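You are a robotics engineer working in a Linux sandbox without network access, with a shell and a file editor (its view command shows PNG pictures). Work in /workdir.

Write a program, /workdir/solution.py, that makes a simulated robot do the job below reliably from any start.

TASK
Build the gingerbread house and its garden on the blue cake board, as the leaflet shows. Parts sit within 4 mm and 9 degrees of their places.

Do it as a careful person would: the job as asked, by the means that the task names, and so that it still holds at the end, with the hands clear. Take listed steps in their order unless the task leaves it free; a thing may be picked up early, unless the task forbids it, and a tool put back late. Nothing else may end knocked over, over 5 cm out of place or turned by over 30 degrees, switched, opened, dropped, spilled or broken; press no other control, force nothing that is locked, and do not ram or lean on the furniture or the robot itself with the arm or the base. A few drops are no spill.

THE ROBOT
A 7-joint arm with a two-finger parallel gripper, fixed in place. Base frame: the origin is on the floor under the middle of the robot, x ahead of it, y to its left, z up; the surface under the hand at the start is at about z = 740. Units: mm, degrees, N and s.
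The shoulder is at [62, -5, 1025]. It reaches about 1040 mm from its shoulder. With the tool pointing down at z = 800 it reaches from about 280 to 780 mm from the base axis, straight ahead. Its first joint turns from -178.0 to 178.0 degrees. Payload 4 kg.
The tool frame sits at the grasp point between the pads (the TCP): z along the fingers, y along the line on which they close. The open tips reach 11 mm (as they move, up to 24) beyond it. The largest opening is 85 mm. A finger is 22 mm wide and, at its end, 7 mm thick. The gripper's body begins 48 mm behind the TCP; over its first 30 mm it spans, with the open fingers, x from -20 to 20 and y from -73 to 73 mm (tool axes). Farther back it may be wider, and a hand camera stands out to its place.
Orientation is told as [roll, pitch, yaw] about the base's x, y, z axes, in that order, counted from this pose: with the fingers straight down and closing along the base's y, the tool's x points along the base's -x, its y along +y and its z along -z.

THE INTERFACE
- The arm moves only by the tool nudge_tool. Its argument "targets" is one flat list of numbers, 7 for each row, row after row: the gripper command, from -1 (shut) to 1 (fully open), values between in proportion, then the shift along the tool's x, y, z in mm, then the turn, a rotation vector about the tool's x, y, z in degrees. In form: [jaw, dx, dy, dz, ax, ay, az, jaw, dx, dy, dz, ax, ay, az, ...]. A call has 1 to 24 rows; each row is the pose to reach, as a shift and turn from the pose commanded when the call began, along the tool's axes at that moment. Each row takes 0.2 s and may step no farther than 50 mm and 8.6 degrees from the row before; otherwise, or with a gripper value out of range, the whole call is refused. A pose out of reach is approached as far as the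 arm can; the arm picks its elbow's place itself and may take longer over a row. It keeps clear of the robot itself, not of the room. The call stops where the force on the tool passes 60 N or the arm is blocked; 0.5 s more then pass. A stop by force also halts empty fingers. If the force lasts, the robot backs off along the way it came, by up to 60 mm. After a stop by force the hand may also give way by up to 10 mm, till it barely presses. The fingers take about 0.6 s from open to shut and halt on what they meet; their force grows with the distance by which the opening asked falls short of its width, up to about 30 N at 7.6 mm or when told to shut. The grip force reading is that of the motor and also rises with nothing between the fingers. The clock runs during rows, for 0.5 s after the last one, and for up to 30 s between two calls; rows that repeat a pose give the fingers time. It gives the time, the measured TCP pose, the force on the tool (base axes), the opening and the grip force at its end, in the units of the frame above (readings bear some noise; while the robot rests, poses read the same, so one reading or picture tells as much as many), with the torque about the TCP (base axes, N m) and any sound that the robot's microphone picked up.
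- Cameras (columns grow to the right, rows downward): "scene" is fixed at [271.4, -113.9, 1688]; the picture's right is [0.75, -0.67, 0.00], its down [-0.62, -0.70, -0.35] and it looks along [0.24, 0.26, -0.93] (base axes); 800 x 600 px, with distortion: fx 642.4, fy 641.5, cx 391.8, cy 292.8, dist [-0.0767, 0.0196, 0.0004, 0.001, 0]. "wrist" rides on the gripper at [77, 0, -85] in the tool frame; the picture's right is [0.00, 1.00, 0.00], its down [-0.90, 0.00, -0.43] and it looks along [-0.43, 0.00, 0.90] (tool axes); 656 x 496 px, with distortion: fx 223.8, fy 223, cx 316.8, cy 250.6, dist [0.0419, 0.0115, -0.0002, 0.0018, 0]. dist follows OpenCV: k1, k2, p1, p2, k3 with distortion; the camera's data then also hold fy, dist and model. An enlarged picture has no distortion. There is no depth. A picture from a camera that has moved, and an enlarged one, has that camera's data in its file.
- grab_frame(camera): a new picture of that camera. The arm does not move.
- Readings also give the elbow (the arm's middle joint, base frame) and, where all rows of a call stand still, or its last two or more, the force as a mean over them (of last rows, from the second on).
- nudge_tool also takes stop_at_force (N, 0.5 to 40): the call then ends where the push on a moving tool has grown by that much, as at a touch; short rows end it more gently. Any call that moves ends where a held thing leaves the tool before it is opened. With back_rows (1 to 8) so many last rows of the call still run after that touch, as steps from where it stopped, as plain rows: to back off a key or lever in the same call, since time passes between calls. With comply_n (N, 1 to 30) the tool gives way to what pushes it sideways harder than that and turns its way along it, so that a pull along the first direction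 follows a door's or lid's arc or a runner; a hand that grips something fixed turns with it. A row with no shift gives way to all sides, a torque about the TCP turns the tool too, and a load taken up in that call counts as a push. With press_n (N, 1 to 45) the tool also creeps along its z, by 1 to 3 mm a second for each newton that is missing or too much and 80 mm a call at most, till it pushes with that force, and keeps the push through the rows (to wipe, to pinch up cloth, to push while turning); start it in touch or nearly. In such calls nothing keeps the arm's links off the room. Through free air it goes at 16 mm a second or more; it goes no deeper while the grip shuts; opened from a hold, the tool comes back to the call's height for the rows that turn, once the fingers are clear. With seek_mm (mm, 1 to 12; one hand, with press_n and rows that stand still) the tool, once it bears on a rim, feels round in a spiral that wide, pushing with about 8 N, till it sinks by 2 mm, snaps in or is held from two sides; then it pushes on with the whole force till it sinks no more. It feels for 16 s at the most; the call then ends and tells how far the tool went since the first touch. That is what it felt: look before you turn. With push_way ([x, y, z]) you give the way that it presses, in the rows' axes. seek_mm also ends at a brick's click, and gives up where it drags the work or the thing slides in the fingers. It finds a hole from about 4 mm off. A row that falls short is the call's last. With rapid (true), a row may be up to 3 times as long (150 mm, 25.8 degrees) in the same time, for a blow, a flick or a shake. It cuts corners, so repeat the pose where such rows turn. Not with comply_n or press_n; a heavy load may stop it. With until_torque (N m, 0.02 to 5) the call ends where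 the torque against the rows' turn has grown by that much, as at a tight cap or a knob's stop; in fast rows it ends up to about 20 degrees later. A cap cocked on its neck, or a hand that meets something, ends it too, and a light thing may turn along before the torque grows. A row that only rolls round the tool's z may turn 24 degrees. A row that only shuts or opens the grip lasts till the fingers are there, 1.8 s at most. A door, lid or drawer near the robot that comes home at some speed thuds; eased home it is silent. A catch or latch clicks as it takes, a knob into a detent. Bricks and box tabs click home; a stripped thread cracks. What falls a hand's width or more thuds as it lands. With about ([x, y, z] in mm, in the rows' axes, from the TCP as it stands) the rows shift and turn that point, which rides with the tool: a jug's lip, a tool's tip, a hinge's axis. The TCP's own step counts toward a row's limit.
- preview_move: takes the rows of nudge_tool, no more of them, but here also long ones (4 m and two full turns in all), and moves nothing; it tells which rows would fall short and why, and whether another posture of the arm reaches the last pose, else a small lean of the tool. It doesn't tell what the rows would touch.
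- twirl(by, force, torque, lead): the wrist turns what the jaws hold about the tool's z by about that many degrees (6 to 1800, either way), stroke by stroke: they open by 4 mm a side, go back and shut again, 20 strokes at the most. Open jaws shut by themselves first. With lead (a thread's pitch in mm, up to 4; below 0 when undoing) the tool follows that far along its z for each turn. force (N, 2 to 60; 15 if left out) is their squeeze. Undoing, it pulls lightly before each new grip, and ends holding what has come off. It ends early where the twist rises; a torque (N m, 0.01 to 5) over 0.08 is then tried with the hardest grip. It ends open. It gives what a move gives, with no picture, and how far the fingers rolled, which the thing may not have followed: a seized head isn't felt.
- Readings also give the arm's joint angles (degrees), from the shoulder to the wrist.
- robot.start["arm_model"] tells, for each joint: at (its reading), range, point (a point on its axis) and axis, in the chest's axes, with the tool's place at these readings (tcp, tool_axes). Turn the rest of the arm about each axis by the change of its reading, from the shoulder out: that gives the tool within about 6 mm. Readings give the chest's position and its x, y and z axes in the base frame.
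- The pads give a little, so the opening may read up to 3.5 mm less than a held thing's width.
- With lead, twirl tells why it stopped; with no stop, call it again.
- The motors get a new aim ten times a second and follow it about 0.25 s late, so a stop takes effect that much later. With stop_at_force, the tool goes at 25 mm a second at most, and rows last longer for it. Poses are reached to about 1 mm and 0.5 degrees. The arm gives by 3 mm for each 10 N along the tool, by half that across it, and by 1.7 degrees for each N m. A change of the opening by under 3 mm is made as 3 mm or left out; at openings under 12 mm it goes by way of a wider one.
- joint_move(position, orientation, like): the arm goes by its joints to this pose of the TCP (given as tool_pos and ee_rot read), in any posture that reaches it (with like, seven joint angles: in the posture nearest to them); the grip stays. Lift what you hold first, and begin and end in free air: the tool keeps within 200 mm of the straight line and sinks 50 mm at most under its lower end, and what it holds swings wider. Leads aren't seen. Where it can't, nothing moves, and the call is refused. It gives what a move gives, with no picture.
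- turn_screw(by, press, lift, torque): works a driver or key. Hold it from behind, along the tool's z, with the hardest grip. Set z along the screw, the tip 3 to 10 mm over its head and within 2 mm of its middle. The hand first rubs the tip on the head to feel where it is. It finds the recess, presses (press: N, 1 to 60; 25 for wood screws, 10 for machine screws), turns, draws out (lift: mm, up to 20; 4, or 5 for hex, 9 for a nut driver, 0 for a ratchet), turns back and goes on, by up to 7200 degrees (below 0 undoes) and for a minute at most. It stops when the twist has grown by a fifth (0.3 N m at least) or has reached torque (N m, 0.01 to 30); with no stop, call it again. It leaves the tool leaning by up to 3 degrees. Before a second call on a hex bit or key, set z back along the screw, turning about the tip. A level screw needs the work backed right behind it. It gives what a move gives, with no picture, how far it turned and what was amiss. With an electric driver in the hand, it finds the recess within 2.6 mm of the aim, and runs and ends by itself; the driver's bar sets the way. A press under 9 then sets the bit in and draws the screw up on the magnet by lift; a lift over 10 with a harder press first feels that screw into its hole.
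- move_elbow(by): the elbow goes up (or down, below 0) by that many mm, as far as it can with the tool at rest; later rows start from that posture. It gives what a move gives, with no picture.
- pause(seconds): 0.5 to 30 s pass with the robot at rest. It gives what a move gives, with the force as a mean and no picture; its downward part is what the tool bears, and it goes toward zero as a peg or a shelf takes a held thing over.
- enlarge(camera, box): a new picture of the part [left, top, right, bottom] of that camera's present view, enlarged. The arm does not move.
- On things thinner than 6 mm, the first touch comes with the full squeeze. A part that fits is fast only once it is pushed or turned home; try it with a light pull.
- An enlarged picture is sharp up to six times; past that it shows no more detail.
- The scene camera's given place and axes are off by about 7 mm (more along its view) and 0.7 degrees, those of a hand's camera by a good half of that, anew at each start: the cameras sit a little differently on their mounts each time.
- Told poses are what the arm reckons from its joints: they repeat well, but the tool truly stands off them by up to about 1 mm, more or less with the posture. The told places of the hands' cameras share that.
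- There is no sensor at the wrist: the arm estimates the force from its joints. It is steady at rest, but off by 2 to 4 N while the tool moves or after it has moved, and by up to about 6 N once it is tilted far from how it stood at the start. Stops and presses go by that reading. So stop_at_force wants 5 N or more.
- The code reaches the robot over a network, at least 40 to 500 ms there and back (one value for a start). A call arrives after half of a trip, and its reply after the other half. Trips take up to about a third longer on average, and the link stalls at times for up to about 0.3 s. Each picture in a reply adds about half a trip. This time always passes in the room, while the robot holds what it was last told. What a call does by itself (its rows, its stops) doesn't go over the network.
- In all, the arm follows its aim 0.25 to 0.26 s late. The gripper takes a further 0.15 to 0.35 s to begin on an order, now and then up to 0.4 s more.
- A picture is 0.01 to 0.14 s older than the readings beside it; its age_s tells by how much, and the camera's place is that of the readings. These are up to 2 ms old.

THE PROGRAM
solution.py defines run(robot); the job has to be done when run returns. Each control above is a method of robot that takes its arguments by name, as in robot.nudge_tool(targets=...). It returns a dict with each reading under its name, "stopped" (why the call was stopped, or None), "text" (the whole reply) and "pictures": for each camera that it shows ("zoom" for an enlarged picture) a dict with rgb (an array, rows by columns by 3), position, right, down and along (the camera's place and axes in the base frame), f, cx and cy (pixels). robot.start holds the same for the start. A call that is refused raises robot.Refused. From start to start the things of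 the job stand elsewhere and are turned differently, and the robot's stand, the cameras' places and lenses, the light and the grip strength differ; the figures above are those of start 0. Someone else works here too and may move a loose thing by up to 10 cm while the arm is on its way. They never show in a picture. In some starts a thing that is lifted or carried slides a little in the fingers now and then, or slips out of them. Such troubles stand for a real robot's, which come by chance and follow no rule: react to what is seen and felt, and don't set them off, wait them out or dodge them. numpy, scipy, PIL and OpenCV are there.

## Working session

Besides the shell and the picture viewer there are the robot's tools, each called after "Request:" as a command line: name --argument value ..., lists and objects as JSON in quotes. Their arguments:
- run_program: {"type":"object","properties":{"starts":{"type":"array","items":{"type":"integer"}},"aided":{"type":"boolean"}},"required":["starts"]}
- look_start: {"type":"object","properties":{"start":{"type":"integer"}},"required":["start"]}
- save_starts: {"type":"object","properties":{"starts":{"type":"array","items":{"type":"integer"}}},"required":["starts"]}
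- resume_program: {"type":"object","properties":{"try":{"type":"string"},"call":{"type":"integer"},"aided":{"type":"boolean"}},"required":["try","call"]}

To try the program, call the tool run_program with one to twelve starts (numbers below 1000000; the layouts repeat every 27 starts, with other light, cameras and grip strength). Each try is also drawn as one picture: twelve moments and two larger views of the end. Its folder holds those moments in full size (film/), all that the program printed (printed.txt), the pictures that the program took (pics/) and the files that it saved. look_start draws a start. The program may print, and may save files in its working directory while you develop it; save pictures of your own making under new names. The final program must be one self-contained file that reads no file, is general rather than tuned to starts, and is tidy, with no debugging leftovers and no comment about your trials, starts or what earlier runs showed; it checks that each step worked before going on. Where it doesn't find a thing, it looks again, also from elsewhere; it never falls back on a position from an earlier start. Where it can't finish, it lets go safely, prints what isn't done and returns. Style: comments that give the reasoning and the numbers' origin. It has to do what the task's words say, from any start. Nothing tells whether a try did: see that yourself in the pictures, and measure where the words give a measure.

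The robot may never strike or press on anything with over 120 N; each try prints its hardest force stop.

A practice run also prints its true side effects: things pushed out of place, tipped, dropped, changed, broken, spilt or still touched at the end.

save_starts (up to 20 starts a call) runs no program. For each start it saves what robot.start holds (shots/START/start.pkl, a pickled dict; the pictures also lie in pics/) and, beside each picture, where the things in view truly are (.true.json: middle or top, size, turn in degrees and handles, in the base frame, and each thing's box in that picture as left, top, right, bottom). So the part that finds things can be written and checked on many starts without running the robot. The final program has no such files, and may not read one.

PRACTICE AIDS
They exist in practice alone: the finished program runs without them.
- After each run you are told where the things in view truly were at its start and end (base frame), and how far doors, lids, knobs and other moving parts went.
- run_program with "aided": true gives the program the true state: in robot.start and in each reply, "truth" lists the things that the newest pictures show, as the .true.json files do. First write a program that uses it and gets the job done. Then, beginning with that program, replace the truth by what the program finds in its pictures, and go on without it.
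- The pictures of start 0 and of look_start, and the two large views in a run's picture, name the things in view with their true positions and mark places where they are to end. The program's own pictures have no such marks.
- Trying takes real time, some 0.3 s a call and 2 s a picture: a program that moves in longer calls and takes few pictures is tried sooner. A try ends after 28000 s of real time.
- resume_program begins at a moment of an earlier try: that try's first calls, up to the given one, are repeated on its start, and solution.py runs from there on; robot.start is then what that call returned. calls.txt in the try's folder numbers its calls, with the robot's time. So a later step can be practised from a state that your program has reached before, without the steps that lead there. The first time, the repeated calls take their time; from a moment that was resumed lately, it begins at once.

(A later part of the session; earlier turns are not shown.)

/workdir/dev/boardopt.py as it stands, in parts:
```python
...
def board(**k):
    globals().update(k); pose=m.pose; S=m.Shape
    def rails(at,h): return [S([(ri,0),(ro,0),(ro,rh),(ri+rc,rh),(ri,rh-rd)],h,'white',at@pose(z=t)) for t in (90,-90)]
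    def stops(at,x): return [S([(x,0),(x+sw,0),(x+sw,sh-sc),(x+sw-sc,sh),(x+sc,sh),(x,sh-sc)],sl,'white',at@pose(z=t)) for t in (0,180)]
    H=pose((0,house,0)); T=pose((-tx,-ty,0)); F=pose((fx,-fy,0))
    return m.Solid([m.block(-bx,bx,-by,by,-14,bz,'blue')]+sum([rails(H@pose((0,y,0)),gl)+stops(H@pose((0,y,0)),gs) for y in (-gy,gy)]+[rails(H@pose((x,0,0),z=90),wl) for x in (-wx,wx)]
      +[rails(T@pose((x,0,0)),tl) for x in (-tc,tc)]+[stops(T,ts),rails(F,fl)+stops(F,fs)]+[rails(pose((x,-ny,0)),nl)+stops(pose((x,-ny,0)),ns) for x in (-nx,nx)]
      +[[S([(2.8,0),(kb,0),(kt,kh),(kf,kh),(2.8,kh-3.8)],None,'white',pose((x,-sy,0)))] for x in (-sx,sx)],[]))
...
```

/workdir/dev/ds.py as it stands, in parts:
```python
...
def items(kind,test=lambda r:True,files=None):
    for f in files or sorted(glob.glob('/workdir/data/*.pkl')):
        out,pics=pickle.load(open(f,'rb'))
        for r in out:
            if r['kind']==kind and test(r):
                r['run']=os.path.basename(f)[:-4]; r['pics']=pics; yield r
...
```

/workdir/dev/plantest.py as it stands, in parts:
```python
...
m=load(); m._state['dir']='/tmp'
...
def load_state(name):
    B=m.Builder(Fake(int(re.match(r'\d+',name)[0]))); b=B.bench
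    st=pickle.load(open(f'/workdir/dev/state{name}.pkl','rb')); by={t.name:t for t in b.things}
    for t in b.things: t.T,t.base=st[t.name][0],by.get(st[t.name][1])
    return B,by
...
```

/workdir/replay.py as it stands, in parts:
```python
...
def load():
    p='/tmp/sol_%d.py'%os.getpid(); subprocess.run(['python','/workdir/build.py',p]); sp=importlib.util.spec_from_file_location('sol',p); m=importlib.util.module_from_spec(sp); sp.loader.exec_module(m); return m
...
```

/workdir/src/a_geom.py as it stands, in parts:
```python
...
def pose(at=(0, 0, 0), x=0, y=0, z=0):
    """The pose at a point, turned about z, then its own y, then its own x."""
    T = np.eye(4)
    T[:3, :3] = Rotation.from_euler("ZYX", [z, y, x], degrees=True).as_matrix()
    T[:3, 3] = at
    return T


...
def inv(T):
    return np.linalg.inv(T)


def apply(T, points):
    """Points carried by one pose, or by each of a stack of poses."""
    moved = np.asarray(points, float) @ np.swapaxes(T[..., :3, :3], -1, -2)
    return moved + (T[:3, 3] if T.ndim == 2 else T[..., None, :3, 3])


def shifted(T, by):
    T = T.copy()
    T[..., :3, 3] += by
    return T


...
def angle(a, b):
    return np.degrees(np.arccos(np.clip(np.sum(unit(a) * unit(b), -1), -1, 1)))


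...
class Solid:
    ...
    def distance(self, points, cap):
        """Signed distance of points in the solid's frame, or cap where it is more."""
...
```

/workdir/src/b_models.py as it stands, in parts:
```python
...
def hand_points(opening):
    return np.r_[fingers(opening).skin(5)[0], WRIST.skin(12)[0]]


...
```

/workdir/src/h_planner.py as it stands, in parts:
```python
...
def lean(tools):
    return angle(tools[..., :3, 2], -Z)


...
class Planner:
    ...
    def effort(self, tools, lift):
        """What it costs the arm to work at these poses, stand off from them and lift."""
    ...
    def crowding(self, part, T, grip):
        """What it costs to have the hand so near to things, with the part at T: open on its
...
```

```bash
cd /workdir; sed -n 1,175p src/e_parts.py
```

```text
from d_arm import *  # DEV

# ------------------------------------------------------------------ the parts and the ways to hold them

# What the pads close on. steps tells by how much the opening asked falls short of the width,
# one try after the other; where the width between the pads is less sure, the tries begin
# earlier and go on longer. enough is the squeeze that will do at each try: at least 1.2 N, four
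# times what empty fingers read. play is how far the part may turn in the fingers about the tool's
# x, y and z.
Contact = collections.namedtuple("Contact", "steps enough play")
# The first closing on a part may be off by half a millimetre, enough to set off the jaws' 20 N.
# Those that follow a touch are steady, so on gingerbread the first one is only a touch.
FACES = Contact((0.4, 0.75, 0.85, 0.95), (1.7, 1.7, 1.7, 1.2), (0.3, 0.4, 0.3))
ENDS = Contact(np.arange(-0.5, 2.7, 0.25), [1.7] * 12 + [1.2], (1, 4, 1))
# From 1 to 1.5 mm under the width the jaws go on shoving with their 20 N and hold little better for it.
# So a weak closing is made again, not deeper. The last resort lies well beyond, where the shove is brief.
BLOCK = Contact((0.45, 0.8, 0.9, 0.95, 0.95, 0.95, 1.9), (1.7, 1.7, 1.7, 1.7, 1.5, 1.2, 1.2), (0.5, 3, 0.5))
KNOB = Contact(BLOCK.steps, (2.2, 2.2, 2.0, 1.8, 1.6, 1.2, 1.2), (1, 3, 3))     # it tapers, and a roof is heavy
BALL = Contact((2.0, 2.5, 3.0, 3.5), (1.7, 1.7, 1.7, 1.2), (3, 4, 3))      # boiled sugar takes a firmer grip
ROD = Contact((0.75, 1.25, 2.0), (1.7, 1.7, 1.2), (1, 3, 1))


class Grip:
    """The tool's pose in a part's frame, the width between the pads, and how much to avoid it."""

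    def __init__(self, T, width, contact, cost, touch, spare):
        self.T, self.width, self.contact, self.cost = T, width, contact, cost
        self.wide = min(85, round(width + spare))     # the opening on the way in and out
        self.pivot = shifted(np.eye(4), touch)        # the middle of the contact, in the tool frame
        self.blind = 0.0                              # a further cost where the part has to be aimed


def grips(point, closing, width, contact, tilts, bites, offsets=(0,), cost=0.0, way=-Z, spare=11):
    """Grips on a point, closing along an axis. The tool comes along way, tilted about that
    axis; its tips reach bite past the point, with the pads shifted sideways by offset."""
    found = []
    for y, tilt in itertools.product((closing, -closing), tilts):
        z = np.cos(np.radians(tilt)) * way + np.sin(np.radians(tilt)) * np.cross(y, way)
        axes = np.c_[np.cross(y, z), y, z]
        for bite, offset in itertools.product(bites, offsets):
            T, touch = np.eye(4), np.array([-offset, 0, tip(width) - bite])
            T[:3, :3], T[:3, 3] = axes, point - axes @ touch
            extra = (min(abs(tilt), 70) / 60) ** 2 + 0.3 * (bites[0] - bite) + 0.1 * abs(offset)
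            found.append(Grip(T, width, contact, cost + extra, touch, spare))
    return found


def level_axes(step):
    return [pose(z=yaw)[:3, 0] for yaw in range(0, 180, step)]


def either_way(*tilts):
    return sorted({*tilts, *(-t for t in tilts)})


class Kind:
    """What like parts share.

    stances are the ways it can rest on a level surface (poses over that surface), steady those
    in which it may be put down there, and edgewise the ways it can stand in a holder's slot.
    flips are the turns that leave it looking the same, and stages the heights over its place
    at which it is looked at on the way down.
    """

    def __init__(self, solid, ways_to_hold, stances, stages, turn=180, steady=None, edgewise=()):
        self.solid, self.grips, self.stances, self.stages = solid, ways_to_hold, stances, stages
        self.steady, self.edgewise = steady or stances, edgewise
        self.colour = solid.shapes[0].colour
        self.flips = np.array([pose(z=yaw) for yaw in range(0, 360, turn)])
        self.round, self.flat = turn < 90, solid.high[1] < THICK

    def plain(self, T):
        """The same pose, but for a round part turned about its stick till its y is level."""
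        return T @ pose(z=np.degrees(np.arctan2(T[2, 1], T[2, 0]))) if self.round else T

    def tipped(self, T):
        """A pose, and the four that come of tipping the part by 6 degrees on its foot."""
        foot = pose(self.solid.low[2] * Z)
        lift = self.solid.high * np.sin(np.radians(6)) * (not self.round)
        tips = [pose(lift[0] * Z, y=turn) for turn in (-6, 6)] + [pose(lift[1] * Z, x=turn) for turn in (-6, 6)]
        return [T] + [T @ foot @ tip @ inv(foot) for tip in tips]

    def error(self, T, goal):
        """The distance and the turn from a pose to a goal, whichever way round the part is.
        It is judged by its middle and its foot; a lollipop, which leans by up to 6 degrees in
        its socket, by its stick's lower half."""
        marks = [-0.75 * STICK * Z] if self.round else [self.solid.middle, 0 * Z]
        distance = np.linalg.norm(apply(T, marks) - apply(goal, marks), axis=1).max()
        if self.round:
            return distance, angle(T[:3, 2], goal[:3, 2])
        return distance, min(apart(T, goal @ flip)[1] for flip in self.flips)


def end_grips(point, width, way=-Z):
    """Grips across a plate's width, from a way along the plate or at a slant to it.
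    Lying, it is only 7 mm high: slanted pads take it with their lower corners."""
    ends = (point, X, width, ENDS)
    return (grips(*ends, either_way(0, 12, 24), [7, 5], cost=2.5, way=way)
            + grips(*ends, either_way(35, 45, 55), [3, 2], [-8, 8], cost=2.5, way=way)
            + grips(*ends, either_way(90), [1.8], cost=2.5, way=way))


def askew_grips(width, thick):
    """Grips from the -z side across a plate that lies with one end raised, at its middle or beside
    it. The pads meet two opposite edges; the rounded corner of one (4 mm in radius) takes the low edge.
    More than about 20 degrees askew, the edges would skid on them."""
    held = []
    for skew, beside in itertools.product(either_way(0, 7, 14, 21), either_way(0, 18)):
        closing, _, down = pose(y=skew)[:3, :3].T
        cos, sin = np.abs(closing[::2])
        edge = (0, beside, thick / 2) + down * (width * sin - thick * cos) / 2
        held += grips(edge, closing, width * cos + thick * sin, ENDS, either_way(0, 35, 50), [4, 3, 2], [-7, 7],
                      cost=4 + abs(beside) / 6, way=down)
    return held


def plate_kind(solid, height, bites, across=None, stages=(28, 15)):
    """A plate is held by its faces at this height. Where that can't be done, it is held by
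    its ends: across gives the height and the width there. The last stage clears the rails
    (9.5 mm high) or the parts between which it goes down."""
    held = grips(height * Z, Y, THICK, FACES, either_way(0, 15, 30, 45, 55, 65), bites)
    if across:
        held += end_grips(across[0] * Z, across[1])
    standing, lying = np.eye(4), pose((0, 0, THICK / 2), x=90)
    return Kind(solid, held, [standing, lying], stages, steady=[lying], edgewise=[standing])


@lru_cache(maxsize=None)
def lollipop_grips():
    """The head can be held from any side but the stick's; in a tight spot, with the pads off
    its middle and only 3 mm to spare on each side. The stick serves to fetch it out of a corner."""
    held = [g for axis in level_axes(15) for g in grips(0 * Z, axis, 22, BALL, [0], [8])]
    for lean, around, roll in itertools.product((20, 35, 45, 55, 80, 100, 120), range(0, 360, 30), range(0, 180, 15)):
        _, closing, back = (pose(y=lean, z=around) @ pose(z=roll))[:3, :3].T
        # The pads meet either the band round the head or the ball beside it. More than 18 degrees
        # off the band's plane, its edge may skid on them till the ball takes over, with that much less squeeze.
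        width = 2 * max(10.1, 11 * np.hypot(*closing[:2]) + 2.6 * abs(closing[2]))
        skid = (width - 20.2) * (abs(closing[2]) > np.sin(np.radians(18)))
        head, cost = (0 * Z, closing, width, BALL, [0]), (min(lean, 50) / 60) ** 2 + 3 * skid
        held += grips(*head, [8, 5], cost=cost, way=-back)
        held += grips(*head, [5], [0, -6, 6], cost + 2, -back, spare=6)
    # To be aimed at its socket, the stick's end must not be behind a finger or the head as the
    # camera sees it; it comes out from behind the head at 14 degrees off the stick's line. Nor must
    # the stick be seen side on, which hides its lean toward the camera.
    ends = apply(inv([grip.T for grip in held]), [(x, y, -STICK) for x in (-2, 2) for y in (-2, 2)])
    hidden = fingers(22).hides(ends.reshape(-1, 3), np.array(CAMERA, float), -1).reshape(len(held), -1)
    for grip, share in zip(held, hidden.mean(1)):
        sight = angle(apply(grip.T, CAMERA), Z)
        grip.blind = 8 * share + min(((24 - sight).clip(0) / 4) ** 2, 8) + ((sight - 48).clip(0) / 10) ** 2
    for along, around in itertools.product((25, 35, 45), range(0, 360, 30)):
        back, closing, _ = pose(z=around)[:3, :3].T
        for grip in grips(-along * Z, closing, 4, ROD, either_way(0, 12, 25, 40), [4, 2.5], cost=6, way=-back):
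            grip.blind = np.inf
            held.append(grip)
    return held


def lollipop_kind(colour):
    # Lying, it rests on its head and on the end of its stick.
    stances = [pose((0, 0, 11), y=90 - np.degrees(np.arcsin(9 / STICK)))]
    return Kind(lollipop(colour), lollipop_grips(), stances, [34, 21], turn=15)


def chimney_kind():
    ways = (BLOCK, either_way(0, 20, 35, 45, 55, 70, 90, 110, 125, 135, 160, 180), [8, 5], [0, -5, 5])
    held = grips(23 * Z, Y, 22, *ways) + grips(23 * Z, X, 32, *ways, cost=0.5)
    stances = [np.eye(4), pose((0, 0, 11), x=90), pose((0, 0, 16), y=90), pose((0, 0, 36.5), x=180)]
    return Kind(CHIMNEY, held, stances, [28, 15])


def roof_kind():
    """A roof is laid on by its knob. One that has fallen on the knob is first taken like
    a plate and stood on edge in a slot, where the knob can be had from above at a slant."""
    held, middle, width = [], ROOF_THICK / 2 * Z, 2 * ROOF.high[0]
    for way in (X, -X, Y, -Y):
```

```bash
cd /workdir; cat > dev/why3.py <<'EOF'
import sys; sys.path.insert(0,'/workdir/dev')
from plantest import *
np.set_printoptions(suppress=True,precision=1,linewidth=200)
def why(n,name,shift=0):
    B,by=load_state(n); b=B.bench; P=B.planner; ch=B.arm.chain
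    for p in b.parts:
        if p.name==name: break
        p.T,p.base=b.board.T@p.goal,b.board
    b.leaflet.T=b.leaflet.T@m.pose((0,-shift,0))
    T=b.board.T@p.goal
    print(n,name,'goal',T[:3,3],'leaflet',b.leaflet.T[:3,3],np.degrees(np.arctan2(b.leaflet.T[1,0],b.leaflet.T[0,0])),'goal in leaflet',m.apply(m.inv(b.leaflet.T),T[:3,3]))
    G=p.kind.grips; rows=[]
    for F in p.kind.flips:
      e=P.effort(T@F@np.array([g.T for g in G]),p.kind.stages[0]+5)
      for i in np.flatnonzero(np.isfinite(e)):
        g=G[i]; t=T@F@g.T; h=m.apply(np.array([t,t@m.STANDOFF,m.shifted(t,80*m.Z),m.shifted(t@m.STANDOFF,80*m.Z)]),m.hand_points(g.wide)).reshape(-1,3)
        gaps={x.name:x.solid.distance(m.apply(m.inv(x.T),h),30).min() for x in b.things if x.T is not None and x is not p}
        k=min(gaps,key=gaps.get); cr=P.crowding(p,T@F,g); rows.append((min(e[i]+g.cost+cr,1000-gaps[k]),gaps[k],k,gaps['leaflet'],e[i],g.width,m.angle(t[:3,2],-m.Z),cr,t[:3,0]))
    print(len(G),len(rows))
    for r in sorted(rows,key=lambda r:r[0])[:8]: print('cost %.1f gap %.1f %s leaflet %.1f effort %.1f w %.0f tilt %.0f cr %.1f x %s'%r)
for s in sys.argv[3:] or [0]: why(sys.argv[1],sys.argv[2],float(s))
EOF
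python dev/why3.py 5 "right fence" 0 8 16; sed -n 116,126p src/b_models.py; python - <<'EOF'
import json,glob
for f in glob.glob('/workdir/shots/5/pics/*.true.json'):
    for t in json.load(open(f))['things']:
        if 'leaf' in t['name'] or 'board' in t['name'] or 'card' in t['name']: print(t)
EOF
```

```text
5 right fence goal [431.6 674.7 753.1] leaflet [552.7 642.1 740. ] -47.6907626660078 goal in leaflet [-105.5  -67.6   13.1]
116 96
cost 5.6 gap 2.0 yellow lollipop leaflet 30.0 effort 0.8 w 64 tilt 12 cr 2.3 x [0.8 0.6 0.2]
cost 5.6 gap 2.0 yellow lollipop leaflet 30.0 effort 0.8 w 64 tilt 12 cr 2.3 x [0.8 0.6 0.2]
cost 5.8 gap 1.8 yellow lollipop leaflet 30.0 effort 0.8 w 64 tilt 12 cr 1.9 x [0.8 0.6 0.2]
cost 5.8 gap 1.8 yellow lollipop leaflet 30.0 effort 0.8 w 64 tilt 12 cr 1.9 x [0.8 0.6 0.2]
cost 8.7 gap 2.0 yellow lollipop leaflet 30.0 effort 3.9 w 64 tilt 12 cr 2.3 x [-0.8 -0.6 -0.2]
cost 8.7 gap 2.0 yellow lollipop leaflet 30.0 effort 3.9 w 64 tilt 12 cr 2.3 x [-0.8 -0.6 -0.2]
cost 8.9 gap 1.8 yellow lollipop leaflet 30.0 effort 3.9 w 64 tilt 12 cr 1.9 x [-0.8 -0.6 -0.2]
cost 8.9 gap 1.8 yellow lollipop leaflet 30.0 effort 3.9 w 64 tilt 12 cr 1.9 x [-0.8 -0.6 -0.2]
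5 right fence goal [431.6 674.7 753.1] leaflet [546.7 636.8 740. ] -47.6907626660078 goal in leaflet [-105.5  -59.6   13.1]
116 96
cost 5.6 gap 2.0 yellow lollipop leaflet 30.0 effort 0.8 w 64 tilt 12 cr 2.3 x [0.8 0.6 0.2]
cost 5.6 gap 2.0 yellow lollipop leaflet 30.0 effort 0.8 w 64 tilt 12 cr 2.3 x [0.8 0.6 0.2]
cost 5.8 gap 1.8 yellow lollipop leaflet 30.0 effort 0.8 w 64 tilt 12 cr 1.9 x [0.8 0.6 0.2]
cost 5.8 gap 1.8 yellow lollipop leaflet 30.0 effort 0.8 w 64 tilt 12 cr 1.9 x [0.8 0.6 0.2]
cost 8.7 gap 2.0 yellow lollipop leaflet 30.0 effort 3.9 w 64 tilt 12 cr 2.3 x [-0.8 -0.6 -0.2]
cost 8.7 gap 2.0 yellow lollipop leaflet 30.0 effort 3.9 w 64 tilt 12 cr 2.3 x [-0.8 -0.6 -0.2]
cost 8.9 gap 1.8 yellow lollipop leaflet 30.0 effort 3.9 w 64 tilt 12 cr 1.9 x [-0.8 -0.6 -0.2]
cost 8.9 gap 1.8 yellow lollipop leaflet 30.0 effort 3.9 w 64 tilt 12 cr 1.9 x [-0.8 -0.6 -0.2]
5 right fence goal [431.6 674.7 753.1] leaflet [540.8 631.4 740. ] -47.6907626660078 goal in leaflet [-105.5  -51.6   13.1]
116 96
cost 5.6 gap 2.0 yellow lollipop leaflet 28.7 effort 0.8 w 64 tilt 12 cr 2.3 x [0.8 0.6 0.2]
cost 5.6 gap 2.0 yellow lollipop leaflet 28.7 effort 0.8 w 64 tilt 12 cr 2.3 x [0.8 0.6 0.2]
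cost 5.8 gap 1.8 yellow lollipop leaflet 30.0 effort 0.8 w 64 tilt 12 cr 1.9 x [0.8 0.6 0.2]
cost 5.8 gap 1.8 yellow lollipop leaflet 30.0 effort 0.8 w 64 tilt 12 cr 1.9 x [0.8 0.6 0.2]
cost 8.7 gap 2.0 yellow lollipop leaflet 30.0 effort 3.9 w 64 tilt 12 cr 2.3 x [-0.8 -0.6 -0.2]
cost 8.7 gap 2.0 yellow lollipop leaflet 30.0 effort 3.9 w 64 tilt 12 cr 2.3 x [-0.8 -0.6 -0.2]
cost 8.9 gap 1.8 yellow lollipop leaflet 30.0 effort 3.9 w 64 tilt 12 cr 1.9 x [-0.8 -0.6 -0.2]
cost 8.9 gap 1.8 yellow lollipop leaflet 30.0 effort 3.9 w 64 tilt 12 cr 1.9 x [-0.8 -0.6 -0.2]
SLOTTED = Solid([HOLDER_SLAB] + sum([rails(at, 32, "wood") for at in SLOTS], []))
FLAT = Solid([HOLDER_SLAB] + sum([rails(at, 30, "wood") for at in FENCE_RESTS]
                                 + [socket(at, "wood") for at in STICK_RESTS], []))

# The room that the leaflet takes up: an A3 card that leans back by 27 degrees on its stand.
# Its frame is at the middle of its lower edge, y away from the reader.
LEAFLET = Solid([Shape([(-3, 0), (195, 0), (140, 272), (130, 272)], 218, None, pose(z=90))])

GABLE = [(50, 0), (50, 48.4), (59.2, 55.0), (66.5, 64.3), (62.8, 66.7), (57.3, 61.2), (0, 106)]
TIERS = [(29, 0), (29, 11.5), (19.6, 28.2), (24.3, 28.2), (14.7, 47.4), (18.8, 47.4)]
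PITCH = 38.0       # of the gables' slopes
{'name': 'blue cake board', 'centre': [399.0, 557.0, 754.0], 'size': [260.0, 235.0, 28.0], 'yaw': 129.0, 'tilt': 0, 'foot_top_z': [740.0, 768.0], 'box': [284, 346, 433, 430]}
{'name': 'blue cake board', 'centre': [399.0, 557.0, 754.0], 'size': [260.0, 235.0, 28.0], 'yaw': 129.0, 'tilt': 0, 'foot_top_z': [740.0, 768.0], 'box': [372, 209, 585, 408]}
```

```bash
cd /workdir; cat > dev/why4.py <<'EOF'
import sys; sys.path.insert(0,'/workdir/dev')
from plantest import *
np.set_printoptions(suppress=True,precision=1,linewidth=200)
def why(n,name,verbose=True):
    B,by=load_state(n); b=B.bench; P=B.planner; ch=B.arm.chain
    for p in b.parts:
        if p.name==name: break
        p.T,p.base=b.board.T@p.goal,b.board
    T=b.board.T@p.goal
    G=p.kind.grips; rows=[]
    e=P.effort(T@np.array([g.T for g in G]),p.kind.stages[0]+5)
    for i in range(len(G)):
        g=G[i]; t=T@g.T
        if m.lean(t)>67: continue
        h=m.apply(np.array([t,t@m.pose((0,0,-20)),t@m.STANDOFF,m.shifted(t,25*m.Z),m.shifted(t,80*m.Z),m.shifted(t@m.STANDOFF,80*m.Z)]),m.hand_points(g.wide)).reshape(-1,3)
        gaps={x.name[:8]:round(float(x.solid.distance(m.apply(m.inv(x.T),h),30).min()),1) for x in b.things if x.T is not None and x is not p}
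        cr=P.crowding(p,T,g); z=(m.inv(b.board.T)@t)[:3,2]; x=(m.inv(b.board.T)@t)[:3,0]
        print('w %.0f z %s x %s tcp %s effort %.1f g %.1f cr %.1f'%(g.width,z.round(2),x.round(1),g.T[:3,3],e[i],g.cost,cr),{k:v for k,v in gaps.items() if v<8})
why(sys.argv[1],sys.argv[2])
EOF
python dev/why4.py 5 "right fence" | cut -c1-200; sed -n '/^def hand_points/,/^def /p;/^def fingers/,/^def /p' src/*.py
```

```text
w 7 z [ 0.9 -0.  -0.4] x [-0.4 -0.  -0.9] tcp [-14.5   0.   28.8] effort 15.0 g 1.2 cr inf {'board': -6.2, 'pointed ': 1.4, 'red loll': -7.7, 'yellow l': -7.5, 'left fen': -3.5}
w 7 z [ 0.9 -0.  -0.4] x [-0.4 -0.  -0.9] tcp [-16.4   0.   29.6] effort 15.0 g 1.8 cr inf {'board': -6.2, 'pointed ': 0.6, 'red loll': -7.0, 'yellow l': -7.4, 'left fen': -3.5}
w 7 z [ 0.8  0.  -0.6] x [-0.6 -0.  -0.8] tcp [-13.1   0.   31.2] effort 7.4 g 0.8 cr inf {'board': -4.2, 'pointed ': 4.6, 'red loll': 0.2, 'yellow l': -8.7, 'left fen': -3.5}
w 7 z [ 0.8  0.  -0.6] x [-0.6 -0.  -0.8] tcp [-14.8   0.   32.4] effort 7.4 g 1.4 cr inf {'board': -5.7, 'pointed ': 6.2, 'red loll': -0.1, 'yellow l': -7.4, 'left fen': -3.5}
w 7 z [ 0.7 -0.  -0.7] x [-0.7 -0.  -0.7] tcp [-11.3   0.   33.3] effort 4.6 g 0.6 cr inf {'board': 1.7, 'yellow l': -8.8, 'left fen': -3.5}
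w 7 z [ 0.7 -0.  -0.7] x [-0.7 -0.  -0.7] tcp [-12.8   0.   34.8] effort 4.6 g 1.2 cr inf {'board': 2.8, 'yellow l': -7.0, 'left fen': -3.5}
w 7 z [ 0.5 -0.  -0.9] x [-0.9  0.  -0.5] tcp [-8.   0.  35.9] effort 3.5 g 0.2 cr inf {'board': 2.6, 'yellow l': 0.6}
w 7 z [ 0.5 -0.  -0.9] x [-0.9  0.  -0.5] tcp [-9.   0.  37.6] effort 3.5 g 0.8 cr inf {'board': 4.1, 'yellow l': 0.4}
w 7 z [ 0.3  0.  -1. ] x [-1.  -0.  -0.3] tcp [-4.2  0.  37.5] effort inf g 0.1 cr 0.7 {'board': 3.2}
w 7 z [ 0.3  0.  -1. ] x [-1.  -0.  -0.3] tcp [-4.7  0.  39.4] effort inf g 0.7 cr 0.0 {'board': 5.2}
w 7 z [-0. -0. -1.] x [-1.  0.  0.] tcp [ 0.   0.  38.1] effort inf g 0.0 cr 0.1 {'board': 4.8}
w 7 z [-0. -0. -1.] x [-1.  0.  0.] tcp [ 0.   0.  40.1] effort inf g 0.6 cr 0.0 {'board': 6.8}
w 7 z [-0.3 -0.  -1. ] x [-1.   0.   0.3] tcp [ 4.2  0.  37.5] effort inf g 0.1 cr 0.7 {'board': 3.2}
w 7 z [-0.3 -0.  -1. ] x [-1.   0.   0.3] tcp [ 4.7  0.  39.4] effort inf g 0.7 cr 0.0 {'board': 5.2}
w 7 z [-0.5  0.  -0.9] x [-0.9 -0.   0.5] tcp [ 8.   0.  35.9] effort inf g 0.2 cr 1.8 {'board': 2.3}
w 7 z [-0.5  0.  -0.9] x [-0.9 -0.   0.5] tcp [ 9.   0.  37.6] effort inf g 0.8 cr 0.5 {'board': 3.5}
w 7 z [-0.7 -0.  -0.7] x [-0.7 -0.   0.7] tcp [11.3  0.  33.3] effort inf g 0.6 cr inf {'board': 1.7}
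w 7 z [-0.7 -0.  -0.7] x [-0.7 -0.   0.7] tcp [12.8  0.  34.8] effort inf g 1.2 cr 1.6 {'board': 2.8}
w 7 z [-0.8 -0.  -0.6] x [-0.6 -0.   0.8] tcp [13.1  0.  31.2] effort inf g 0.8 cr inf {'board': 1.7}
w 7 z [-0.8 -0.  -0.6] x [-0.6 -0.   0.8] tcp [14.8  0.  32.4] effort inf g 1.4 cr 2.4 {'board': 2.6}
w 7 z [-0.9 -0.  -0.4] x [-0.4  0.   0.9] tcp [14.5  0.  28.8] effort inf g 1.2 cr inf {'board': 1.7}
w 7 z [-0.9 -0.  -0.4] x [-0.4  0.   0.9] tcp [16.4  0.  29.6] effort inf g 1.8 cr 3.0 {'board': 2.3}
w 7 z [-0.9 -0.  -0.4] x [ 0.4 -0.  -0.9] tcp [14.5  0.  28.8] effort inf g 1.2 cr inf {'board': 1.5, 'slotted ': 2.9}
w 7 z [-0.9 -0.  -0.4] x [ 0.4 -0.  -0.9] tcp [16.4  0.  29.6] effort inf g 1.8 cr inf {'board': 2.0, 'slotted ': 3.2}
w 7 z [-0.8 -0.  -0.6] x [ 0.6  0.  -0.8] tcp [13.1  0.  31.2] effort inf g 0.8 cr inf {'board': 1.5, 'slotted ': 4.5}
w 7 z [-0.8 -0.  -0.6] x [ 0.6  0.  -0.8] tcp [14.8  0.  32.4] effort inf g 1.4 cr 5.3 {'board': 2.3, 'slotted ': 4.6}
w 7 z [-0.7 -0.  -0.7] x [ 0.7  0.  -0.7] tcp [11.3  0.  33.3] effort inf g 0.6 cr inf {'board': 1.7}
w 7 z [-0.7 -0.  -0.7] x [ 0.7  0.  -0.7] tcp [12.8  0.  34.8] effort inf g 1.2 cr 3.2 {'board': 2.8}
w 7 z [-0.5  0.  -0.9] x [ 0.9  0.  -0.5] tcp [ 8.   0.  35.9] effort inf g 0.2 cr 1.3 {'board': 2.6}
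w 7 z [-0.5  0.  -0.9] x [ 0.9  0.  -0.5] tcp [ 9.   0.  37.6] effort inf g 0.8 cr 0.3 {'board': 4.1}
w 7 z [-0.3 -0.  -1. ] x [ 1.  -0.  -0.3] tcp [ 4.2  0.  37.5] effort inf g 0.1 cr 0.7 {'board': 3.2}
w 7 z [-0.3 -0.  -1. ] x [ 1.  -0.  -0.3] tcp [ 4.7  0.  39.4] effort inf g 0.7 cr 0.0 {'board': 5.2}
w 7 z [-0. -0. -1.] x [ 1. -0. -0.] tcp [ 0.   0.  38.1] effort inf g 0.0 cr 0.1 {'board': 4.8}
w 7 z [-0. -0. -1.] x [ 1. -0. -0.] tcp [ 0.   0.  40.1] effort inf g 0.6 cr 0.0 {'board': 6.8}
w 7 z [ 0.3  0.  -1. ] x [1.  0.  0.3] tcp [-4.2  0.  37.5] effort inf g 0.1 cr 0.7 {'board': 3.2}
w 7 z [ 0.3  0.  -1. ] x [1.  0.  0.3] tcp [-4.7  0.  39.4] effort inf g 0.7 cr 0.0 {'board': 5.2}
w 7 z [ 0.5 -0.  -0.9] x [ 0.9 -0.   0.5] tcp [-8.   0.  35.9] effort 2.4 g 0.2 cr inf {'board': 2.3, 'yellow l': 0.6}
w 7 z [ 0.5 -0.  -0.9] x [ 0.9 -0.   0.5] tcp [-9.   0.  37.6] effort 2.4 g 0.8 cr inf {'board': 3.5, 'yellow l': 0.4}
w 7 z [ 0.7 -0.  -0.7] x [0.7 0.  0.7] tcp [-11.3   0.   33.3] effort 1.8 g 0.6 cr inf {'board': 1.7, 'yellow l': -8.8}
w 7 z [ 0.7 -0.  -0.7] x [0.7 0.  0.7] tcp [-12.8   0.   34.8] effort 1.8 g 1.2 cr inf {'board': 2.8, 'yellow l': -7.0}
w 7 z [ 0.8  0.  -0.6] x [0.6 0.  0.8] tcp [-13.1   0.   31.2] effort 3.3 g 0.8 cr inf {'board': 1.7, 'red loll': -1.0, 'yellow l': -8.7}
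w 7 z [ 0.8  0.  -0.6] x [0.6 0.  0.8] tcp [-14.8   0.   32.4] effort 3.2 g 1.4 cr inf {'board': 2.6, 'red loll': -1.0, 'yellow l': -7.4}
w 7 z [ 0.9 -0.  -0.4] x [0.4 0.  0.9] tcp [-14.5   0.   28.8] effort 9.1 g 1.2 cr inf {'board': 1.7, 'red loll': -7.7, 'yellow l': -7.5, 'left fen': 3.7}
w 7 z [ 0.9 -0.  -0.4] x [0.4 0.  0.9] tcp [-16.4   0.   29.6] effort 9.1 g 1.8 cr inf {'board': 2.3, 'red loll': -7.0, 'yellow l': -7.4, 'left fen': 3.5}
w 64 z [-0.  -0.4 -0.9] x [ 0.   0.9 -0.4] tcp [ 0.   4.4 28.9] effort 1.7 g 2.7 cr inf {'board': 5.1, 'door gab': -0.1, 'right si': 4.5, 'right ro': -2.4, 'chimney': 7.8, 'yellow l': -6.1}
w 64 z [-0.  -0.4 -0.9] x [ 0.   0.9 -0.4] tcp [ 0.   5.2 30.7] effort 1.7 g 3.3 cr inf {'board': 6.9, 'door gab': 1.1, 'right si': 4.5, 'right ro': -2.0, 'chimney': 7.6, 'yellow l': -7.3}
w 64 z [-0.  -0.2 -1. ] x [ 0.   1.  -0.2] tcp [ 0.   2.2 29.6] effort 3.9 g 2.5 cr 2.3 {'board': 6.5, 'right ro': 7.3, 'yellow l': 2.0}
w 64 z [-0.  -0.2 -1. ] x [ 0.   1.  -0.2] tcp [ 0.   2.7 31.5] effort 3.9 g 3.1 cr 1.9 {'yellow l': 1.8}
w 64 z [-0. -0. -1.] x [0. 1. 0.] tcp [ 0.   0.  29.8] effort inf g 2.5 cr 0.9 {'board': 7.9}
w 64 z [-0. -0. -1.] x [0. 1. 0.] tcp [ 0.   0.  31.8] effort inf g 3.1 cr 0.1 {}
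w 64 z [ 0.   0.2 -1. ] x [0.  1.  0.2] tcp [ 0.  -2.2 29.6] effort inf g 2.5 cr 2.3 {'board': 6.5}
w 64 z [ 0.   0.2 -1. ] x [0.  1.  0.2] tcp [ 0.  -2.7 31.5] effort inf g 3.1 cr 0.6 {}
w 64 z [ 0.   0.4 -0.9] x [0.  0.9 0.4] tcp [ 0.  -4.4 28.9] effort inf g 2.7 cr inf {'board': 5.1}
w 64 z [ 0.   0.4 -0.9] x [0.  0.9 0.4] tcp [ 0.  -5.2 30.7] effort inf g 3.3 cr 1.6 {'board': 6.9}
w 64 z [ 0.   0.4 -0.9] x [-0.  -0.9 -0.4] tcp [ 0.  -4.4 28.9] effort inf g 2.7 cr inf {'board': 5.1, 'leaflet': -27.7}
w 64 z [ 0.   0.4 -0.9] x [-0.  -0.9 -0.4] tcp [ 0.  -5.2 30.7] effort inf g 3.3 cr inf {'board': 6.9, 'leaflet': -27.7}
w 64 z [ 0.   0.2 -1. ] x [-0.  -1.  -0.2] tcp [ 0.  -2.2 29.6] effort inf g 2.5 cr inf {'board': 6.5, 'leaflet': -7.4}
w 64 z [ 0.   0.2 -1. ] x [-0.  -1.  -0.2] tcp [ 0.  -2.7 31.5] effort inf g 3.1 cr inf {'leaflet': -7.0}
w 64 z [-0. -0. -1.] x [-0. -1. -0.] tcp [ 0.   0.  29.8] effort inf g 2.5 cr 0.9 {'board': 7.9}
w 64 z [-0. -0. -1.] x [-0. -1. -0.] tcp [ 0.   0.  31.8] effort inf g 3.1 cr 0.1 {}
w 64 z [-0.  -0.2 -1. ] x [-0.  -1.   0.2] tcp [ 0.   2.2 29.6] effort 0.8 g 2.5 cr 2.3 {'board': 6.5, 'yellow l': 2.0}
w 64 z [-0.  -0.2 -1. ] x [-0.  -1.   0.2] tcp [ 0.   2.7 31.5] effort 0.8 g 3.1 cr 1.9 {'yellow l': 1.8}
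w 64 z [-0.  -0.4 -0.9] x [-0.  -0.9  0.4] tcp [ 0.   4.4 28.9] effort 0.2 g 2.7 cr inf {'board': 5.1, 'yellow l': -6.1}
w 64 z [-0.  -0.4 -0.9] x [-0.  -0.9  0.4] tcp [ 0.   5.2 30.7] effort 0.2 g 3.3 cr inf {'board': 6.9, 'yellow l': -7.3}
w 64 z [-0.  -0.8 -0.6] x [ 0.   0.6 -0.8] tcp [ 0.   7.5 34. ] effort 7.6 g 4.1 cr inf {'board': -5.2, 'window g': -2.7, 'door gab': -2.9, 'right si': -2.2, 'left roo': 3.5, 'right ro': -4.6, 'chimne
w 64 z [-0.  -0.8 -0.6] x [ 0.   0.6 -0.8] tcp [ 0.  16.7 20.9] effort 7.5 g 4.1 cr inf {'board': -5.7, 'window g': -3.3, 'door gab': -3.3, 'right si': -2.2, 'left roo': 3.5, 'right ro': -5.4, 'chimne
w 64 z [-0.  -0.8 -0.6] x [ 0.   0.6 -0.8] tcp [ 0.   8.3 34.6] effort 7.6 g 4.4 cr inf {'board': -4.7, 'window g': -2.5, 'door gab': -3.3, 'right si': -2.2, 'left roo': 3.3, 'right ro': -5.0, 'chimne
w 64 z [-0.  -0.8 -0.6] x [ 0.   0.6 -0.8] tcp [ 0.  17.5 21.5] effort 7.5 g 4.4 cr inf {'board': -6.2, 'window g': -2.5, 'door gab': -3.4, 'right si': -2.2, 'left roo': 3.7, 'right ro': -5.2, 'chimne
w 64 z [-0.  -0.7 -0.7] x [ 0.   0.7 -0.7] tcp [ 0.   4.8 35.1] effort 4.8 g 3.9 cr inf {'board': 6.5, 'window g': 2.5, 'door gab': -1.0, 'right si': 4.5, 'left roo': 5.0, 'right ro': -3.2, 'chimney':
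w 64 z [-0.  -0.7 -0.7] x [ 0.   0.7 -0.7] tcp [ 0.  16.1 23.8] effort 5.3 g 3.9 cr inf {'board': 0.4, 'window g': -2.7, 'door gab': -2.7, 'right si': 4.0, 'left roo': 3.3, 'right ro': -3.0, 'chimney'
w 64 z [-0.  -0.7 -0.7] x [ 0.   0.7 -0.7] tcp [ 0.   5.5 35.8] effort 4.8 g 4.2 cr inf {'board': 7.2, 'window g': 2.9, 'door gab': -0.3, 'right si': 4.5, 'left roo': 5.3, 'right ro': -3.5, 'chimney':
w 64 z [-0.  -0.7 -0.7] x [ 0.   0.7 -0.7] tcp [ 0.  16.8 24.5] effort 5.3 g 4.2 cr inf {'board': 0.4, 'window g': -2.8, 'door gab': -3.2, 'right si': 4.5, 'left roo': 3.6, 'right ro': -3.4, 'chimney'
w 64 z [-0.  -0.6 -0.8] x [ 0.   0.8 -0.6] tcp [ 0.   1.9 35.7] effort 2.5 g 3.6 cr inf {'door gab': -1.9, 'right si': 4.5, 'right ro': -3.0, 'chimney': 7.6, 'yellow l': -8.0}
w 64 z [-0.  -0.6 -0.8] x [ 0.   0.8 -0.6] tcp [ 0.  15.  26.5] effort 2.4 g 3.6 cr inf {'board': 5.9, 'door gab': 0.9, 'right si': 4.5, 'right ro': -2.6, 'chimney': 7.6, 'yellow l': -7.4, 'figure': -
w 64 z [-0.  -0.6 -0.8] x [ 0.   0.8 -0.6] tcp [ 0.   2.5 36.5] effort 2.5 g 3.9 cr inf {'door gab': -2.1, 'right si': 4.5, 'right ro': -3.0, 'chimney': 7.6, 'yellow l': -8.8}
w 64 z [-0.  -0.6 -0.8] x [ 0.   0.8 -0.6] tcp [ 0.  15.6 27.3] effort 2.4 g 3.9 cr inf {'board': 6.8, 'door gab': 0.9, 'right si': 4.5, 'right ro': -2.8, 'chimney': 7.6, 'yellow l': -7.9, 'figure': 0
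w 64 z [ 0.   0.6 -0.8] x [0.  0.8 0.6] tcp [  0.  -15.   26.5] effort inf g 3.6 cr inf {'board': 5.9, 'leaflet': -22.2}
w 64 z [ 0.   0.6 -0.8] x [0.  0.8 0.6] tcp [ 0.  -1.9 35.7] effort inf g 3.6 cr inf {'leaflet': -11.4}
w 64 z [ 0.   0.6 -0.8] x [0.  0.8 0.6] tcp [  0.  -15.6  27.3] effort inf g 3.9 cr inf {'board': 6.8, 'leaflet': -22.1}
w 64 z [ 0.   0.6 -0.8] x [0.  0.8 0.6] tcp [ 0.  -2.5 36.5] effort inf g 3.9 cr inf {'leaflet': -11.7}
w 64 z [ 0.   0.7 -0.7] x [0.  0.7 0.7] tcp [  0.  -16.1  23.8] effort inf g 3.9 cr inf {'board': 3.7, 'leaflet': -46.8}
w 64 z [ 0.   0.7 -0.7] x [0.  0.7 0.7] tcp [ 0.  -4.8 35.1] effort inf g 3.9 cr inf {'leaflet': -38.5}
w 64 z [ 0.   0.7 -0.7] x [0.  0.7 0.7] tcp [  0.  -16.8  24.5] effort inf g 4.2 cr inf {'board': 4.6, 'leaflet': -47.3}
w 64 z [ 0.   0.7 -0.7] x [0.  0.7 0.7] tcp [ 0.  -5.5 35.8] effort inf g 4.2 cr inf {'leaflet': -37.7}
w 64 z [ 0.   0.8 -0.6] x [0.  0.6 0.8] tcp [  0.  -16.7  20.9] effort inf g 4.1 cr inf {'board': 2.0, 'leaflet': -61.7}
w 64 z [ 0.   0.8 -0.6] x [0.  0.6 0.8] tcp [ 0.  -7.5 34. ] effort inf g 4.1 cr inf {'leaflet': -56.2}
w 64 z [ 0.   0.8 -0.6] x [0.  0.6 0.8] tcp [  0.  -17.5  21.5] effort inf g 4.4 cr inf {'board': 2.5, 'leaflet': -61.2}
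w 64 z [ 0.   0.8 -0.6] x [0.  0.6 0.8] tcp [ 0.  -8.3 34.6] effort inf g 4.4 cr inf {'leaflet': -55.6}
w 64 z [ 0.   0.8 -0.6] x [-0.  -0.6 -0.8] tcp [ 0.  -7.5 34. ] effort inf g 4.1 cr inf {'leaflet': -68.5}
w 64 z [ 0.   0.8 -0.6] x [-0.  -0.6 -0.8] tcp [  0.  -16.7  20.9] effort inf g 4.1 cr inf {'board': 2.0, 'leaflet': -68.9}
w 64 z [ 0.   0.8 -0.6] x [-0.  -0.6 -0.8] tcp [ 0.  -8.3 34.6] effort inf g 4.4 cr inf {'leaflet': -69.1}
w 64 z [ 0.   0.8 -0.6] x [-0.  -0.6 -0.8] tcp [  0.  -17.5  21.5] effort inf g 4.4 cr inf {'board': 2.5, 'leaflet': -68.5}
w 64 z [ 0.   0.7 -0.7] x [-0.  -0.7 -0.7] tcp [ 0.  -4.8 35.1] effort inf g 3.9 cr inf {'leaflet': -67.6}
w 64 z [ 0.   0.7 -0.7] x [-0.  -0.7 -0.7] tcp [  0.  -16.1  23.8] effort inf g 3.9 cr inf {'board': 3.7, 'leaflet': -68.8}
w 64 z [ 0.   0.7 -0.7] x [-0.  -0.7 -0.7] tcp [ 0.  -5.5 35.8] effort inf g 4.2 cr inf {'leaflet': -67.9}
w 64 z [ 0.   0.7 -0.7] x [-0.  -0.7 -0.7] tcp [  0.  -16.8  24.5] effort inf g 4.2 cr inf {'board': 4.6, 'leaflet': -68.5}
w 64 z [ 0.   0.6 -0.8] x [-0.  -0.8 -0.6] tcp [ 0.  -1.9 35.7] effort inf g 3.6 cr inf {'leaflet': -50.0}
w 64 z [ 0.   0.6 -0.8] x [-0.  -0.8 -0.6] tcp [  0.  -15.   26.5] effort inf g 3.6 cr inf {'board': 5.9, 'leaflet': -61.0}
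w 64 z [ 0.   0.6 -0.8] x [-0.  -0.8 -0.6] tcp [ 0.  -2.5 36.5] effort inf g 3.9 cr inf {'leaflet': -50.2}
w 64 z [ 0.   0.6 -0.8] x [-0.  -0.8 -0.6] tcp [  0.  -15.6  27.3] effort inf g 3.9 cr inf {'board': 6.8, 'leaflet': -61.2}
w 64 z [-0.  -0.6 -0.8] x [-0.  -0.8  0.6] tcp [ 0.  15.  26.5] effort 0.5 g 3.6 cr inf {'board': 5.9, 'right ro': 5.9, 'yellow l': -7.4, 'figure': -0.1}
w 64 z [-0.  -0.6 -0.8] x [-0.  -0.8  0.6] tcp [ 0.   1.9 35.7] effort 0.5 g 3.6 cr inf {'yellow l': -8.0}
w 64 z [-0.  -0.6 -0.8] x [-0.  -0.8  0.6] tcp [ 0.  15.6 27.3] effort 0.5 g 3.9 cr inf {'board': 6.8, 'right ro': 5.6, 'yellow l': -7.9, 'figure': 0.6}
w 64 z [-0.  -0.6 -0.8] x [-0.  -0.8  0.6] tcp [ 0.   2.5 36.5] effort 0.5 g 3.9 cr inf {'yellow l': -8.8}
w 64 z [-0.  -0.7 -0.7] x [-0.  -0.7  0.7] tcp [ 0.  16.1 23.8] effort 2.3 g 3.9 cr inf {'board': 3.8, 'door gab': -2.5, 'left roo': 3.3, 'right ro': -2.8, 'yellow l': -7.4, 'figure': -2.8}
w 64 z [-0.  -0.7 -0.7] x [-0.  -0.7  0.7] tcp [ 0.   4.8 35.1] effort 1.8 g 3.9 cr inf {'left roo': 5.0, 'right ro': 0.8, 'yellow l': -7.1, 'figure': 0.8}
w 64 z [-0.  -0.7 -0.7] x [-0.  -0.7  0.7] tcp [ 0.  16.8 24.5] effort 2.3 g 4.2 cr inf {'board': 4.6, 'door gab': -3.2, 'left roo': 3.6, 'right ro': -3.0, 'yellow l': -7.8, 'figure': -2.5}
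w 64 z [-0.  -0.7 -0.7] x [-0.  -0.7  0.7] tcp [ 0.   5.5 35.8] effort 1.8 g 4.2 cr inf {'left roo': 5.3, 'right ro': 0.8, 'yellow l': -7.9, 'figure': 1.4}
w 64 z [-0.  -0.8 -0.6] x [-0.  -0.6  0.8] tcp [ 0.  16.7 20.9] effort 2.6 g 4.1 cr inf {'board': 2.0, 'door gab': -3.3, 'right si': -0.1, 'left roo': 3.5, 'right ro': -4.2, 'chimney': 7.6, 'yellow l'
w 64 z [-0.  -0.8 -0.6] x [-0.  -0.6  0.8] tcp [ 0.   7.5 34. ] effort 2.8 g 4.1 cr inf {'door gab': -2.9, 'left roo': 3.5, 'right ro': -4.6, 'chimney': 7.6, 'yellow l': -7.6, 'figure': -3.2}
w 64 z [-0.  -0.8 -0.6] x [-0.  -0.6  0.8] tcp [ 0.  17.5 21.5] effort 2.6 g 4.4 cr inf {'board': 2.5, 'door gab': -3.3, 'right si': -0.1, 'left roo': 3.7, 'right ro': -3.6, 'chimney': 7.6, 'yellow l'
w 64 z [-0.  -0.8 -0.6] x [-0.  -0.6  0.8] tcp [ 0.   8.3 34.6] effort 2.8 g 4.4 cr inf {'door gab': -3.3, 'left roo': 3.3, 'right ro': -4.8, 'chimney': 7.6, 'yellow l': -8.5, 'figure': -2.5}
def fingers(opening):
    """Both fingers with their four-bar linkages, in the tool frame."""
    y, z = opening / 2, tip(opening)
    swing = 33.4 - np.degrees(np.arcsin((y - 5.2) / LINK))
    knee = arc((30.6, -83.1), 31.8, swing, swing, 1)[0]
    pad = [(-11, z - 37.5), (11, z - 37.5), *arc((7, z - 4), 4, 0, 90, 3), *arc((-7, z - 4), 4, 90, 180, 3)]
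    back = [(y + 5, z - 5), (y + 13, z - 5), (y + 15, z - 36), (y + 27, z - 45), (y + 25, z - 56), (y + 5, z - 46)]
    bars = ((back, 7.5), (link((y + 7.8, z - 44.4), (12.7, -76.6), 6.5), 18.5),
            (link((y + 25.7, z - 50.9), knee, 6.5), 13.5), (link(knee, (30.6, -83.1), 8), 13.5))
    shapes = []
    for side in (-1, 1):
        shapes.append(Shape(pad, PAD / 2, None, pose((0, side * (y + PAD / 2), 0))))
        shapes += [Shape(outline, half, None, pose(z=90 * side)) for outline, half in bars]
    return Solid(shapes)


# The gripper's base, the wrist, the hand camera and the module behind it.
WRIST = Solid([
    Shape([(0, -66), (20, -66), (39, -80), (39, -145), (48, -150), (48, -330), (0, -330)], None, None),
    block(35, 103, -20, 20, -125, -76, None),
    block(35, 80, -48, 48, -175, -140, None),
])
WRIST_LENGTH = 310     # from the TCP to the middle of the wrist
CAMERA = (77, 0, -85)


@lru_cache(maxsize=None)
def finger_tips(opening):
def hand_points(opening):
    return np.r_[fingers(opening).skin(5)[0], WRIST.skin(12)[0]]


# ------------------------------------------------------------------ the kit
# Sizes are those of the kit's parts. A plate's frame is at the middle of its foot,
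# with z up and y through its thickness.

THICK, ROOF_THICK = 7.0, 6.0
TABLE_TOP = 740.0
SOCKET_TOP = 14.4


def plate(right, colour="ginger"):
```

```bash
cd /workdir; sed -n 236,270p src/e_parts.py; grep -n "^FENCE \|^FENCE=" -A4 src/b_models.py; ls -d runs/*/ | while read d; do [ -f $d/tape.txt ] && echo $d; done | sed 's/runs\///; s/\/$//' | awk -F'_start' '{l=$2%27; a[l]=a[l]" "$0} END{for(i=0;i<27;i++) {n=split(a[i],x," "); print i, x[n-2], x[n-1], x[n]}}'
```

```text
def kit(slotted, flat):
    """The parts in the leaflet's order."""
    window, door = (plate_kind(solid, 89, [12, 9]) for solid in (WINDOW, DOOR))
    side, roof = plate_kind(SIDE, 52, [11, 8], (31, 69), [98, 85]), roof_kind()
    forked = plate_kind(FORKED, 53, [11, 8], (28.2, 48.6))
    # The pads must stay above the forked half's prongs, which reach 66 mm.
    pointed = plate_kind(POINTED, 75, [6.5, 4], (28.2, 48.6), [80, 41])
    figure, fence = plate_kind(FIGURE, 54, [11, 8], (40.7, 50)), plate_kind(FENCE, 22, [8, 6], (19, 64))
    # A roof lies on the slopes with its lower edge 1.2 mm short of the gables' hooks.
    eave = pose((GABLE[5][0], 0, GABLE[5][1]), y=PITCH) @ pose((-34.6 - 1.2, 0, 0))
    # The chimney's notch, 12.3 mm deep, sits 1.5 mm above where the roofs' upper faces would meet.
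    ridge = GABLE[6][1] + ROOF_THICK / np.cos(np.radians(PITCH)) + 1.5 - 12.3
    head = pose((0, 0, STICK))
    parts = [
        Part("window gable", window, BACK, slotted, SLOTS[5], corner_first(50)),
        Part("door gable", door, FRONT, slotted, SLOTS[6], corner_first(50)),
        Part("left side piece", side, WALLS[0], slotted, SLOTS[0], SIDELONG),
        Part("right side piece", side, WALLS[1], slotted, SLOTS[1], SIDELONG),
        Part("left roof", roof, HOUSE @ pose(z=180) @ eave, flat, ROOF_RESTS[0]),
        Part("right roof", roof, HOUSE @ eave, flat, ROOF_RESTS[1]),
        Part("chimney", chimney_kind(), HOUSE @ pose((0, 0, ridge)), flat, pose((135, 0, 0), z=90)),
        Part("forked tree half", forked, TREE, slotted, SLOTS[3], corner_first(29)),
        Part("pointed tree half", pointed, TREE @ pose(z=90), slotted, SLOTS[4]),
        Part("red lollipop", lollipop_kind("red"), SOCKETS[0] @ head, flat, STICK_RESTS[0] @ head),
        Part("yellow lollipop", lollipop_kind("yellow"), SOCKETS[1] @ head, flat, STICK_RESTS[1] @ head),
        Part("figure", figure, FIGURE_SLOT, slotted, SLOTS[2], corner_first(19)),
        Part("left fence", fence, FENCE_SLOTS[0], flat, FENCE_RESTS[0], corner_first(32)),
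        Part("right fence", fence, FENCE_SLOTS[1], flat, FENCE_RESTS[1], corner_first(32)),
    ]
    gables, sides, tops, tree = parts[:2], parts[2:4], parts[4:7], parts[7:9]
    for group, guides, follows in ((sides, gables, Y), (tops, gables, X), (tree[1:], tree[:1], X + Y)):
        for part in group:
            part.guides, part.follows = guides, follows
    return parts
136:FENCE = plate([(32, 0), (32, 26.4), (24, 33.2), (16, 26.4), (8, 33.2), (0, 26.4)])
137-ROOF = Solid([block(-34.6, 34.6, -54, 54, 0, ROOF_THICK, "ginger"),
138-              Shape([(0, 6), (8.9, 6), (8.7, 19), (7.4, 22.5), (4.5, 25.3), (0, 25.3)], None, "red")])
139-CHIMNEY = Solid([Shape(mirrored([(0, 12.3), (15.9, 0), (15.9, 33.3)]), 10.9, "ginger"),
140-                 block(-16.2, 16.2, -11.2, 11.2, 33.3, 36.5, "white")])
0 039_start81 040_start108 046_start216
1 035_start55 040_start109 046_start217
2 028_start2 029_start2 030_start2
3 028_start3 032_start30 063_start1002
4 040_start112 067_start1003 068_start1003
5 040_start113 041_start113 041_start140
6 033_start60 041_start33 069_start1005
7 022_start7 026_start34 029_start7
8 023_start35 035_start62 040_start116
9 067_start1008 068_start1008 069_start1008
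10  023_start37 036_start64
11 032_start38 037_start92 042_start200
12 023_start39 036_start66 042_start201
13 042_start202 043_start202 044_start202
14 023_start41 033_start68 042_start203
15 042_start204 044_start204 069_start1014
16 044_start205 045_start205 097_start2014
17 043_start152 044_start152 044_start206
18 039_start99 044_start207 045_start207
19 063_start1018 064_start1018 065_start1018
20 035_start101 045_start209 092_start2018
21 092_start2019 097_start2019 098_start2019
22 092_start2020 097_start2020 098_start2020
23 037_start104 046_start212 063_start1022
24 026_start51 035_start78 046_start213
25  039_start106 046_start214
26 066_start1025 067_start1025 068_start1025
```

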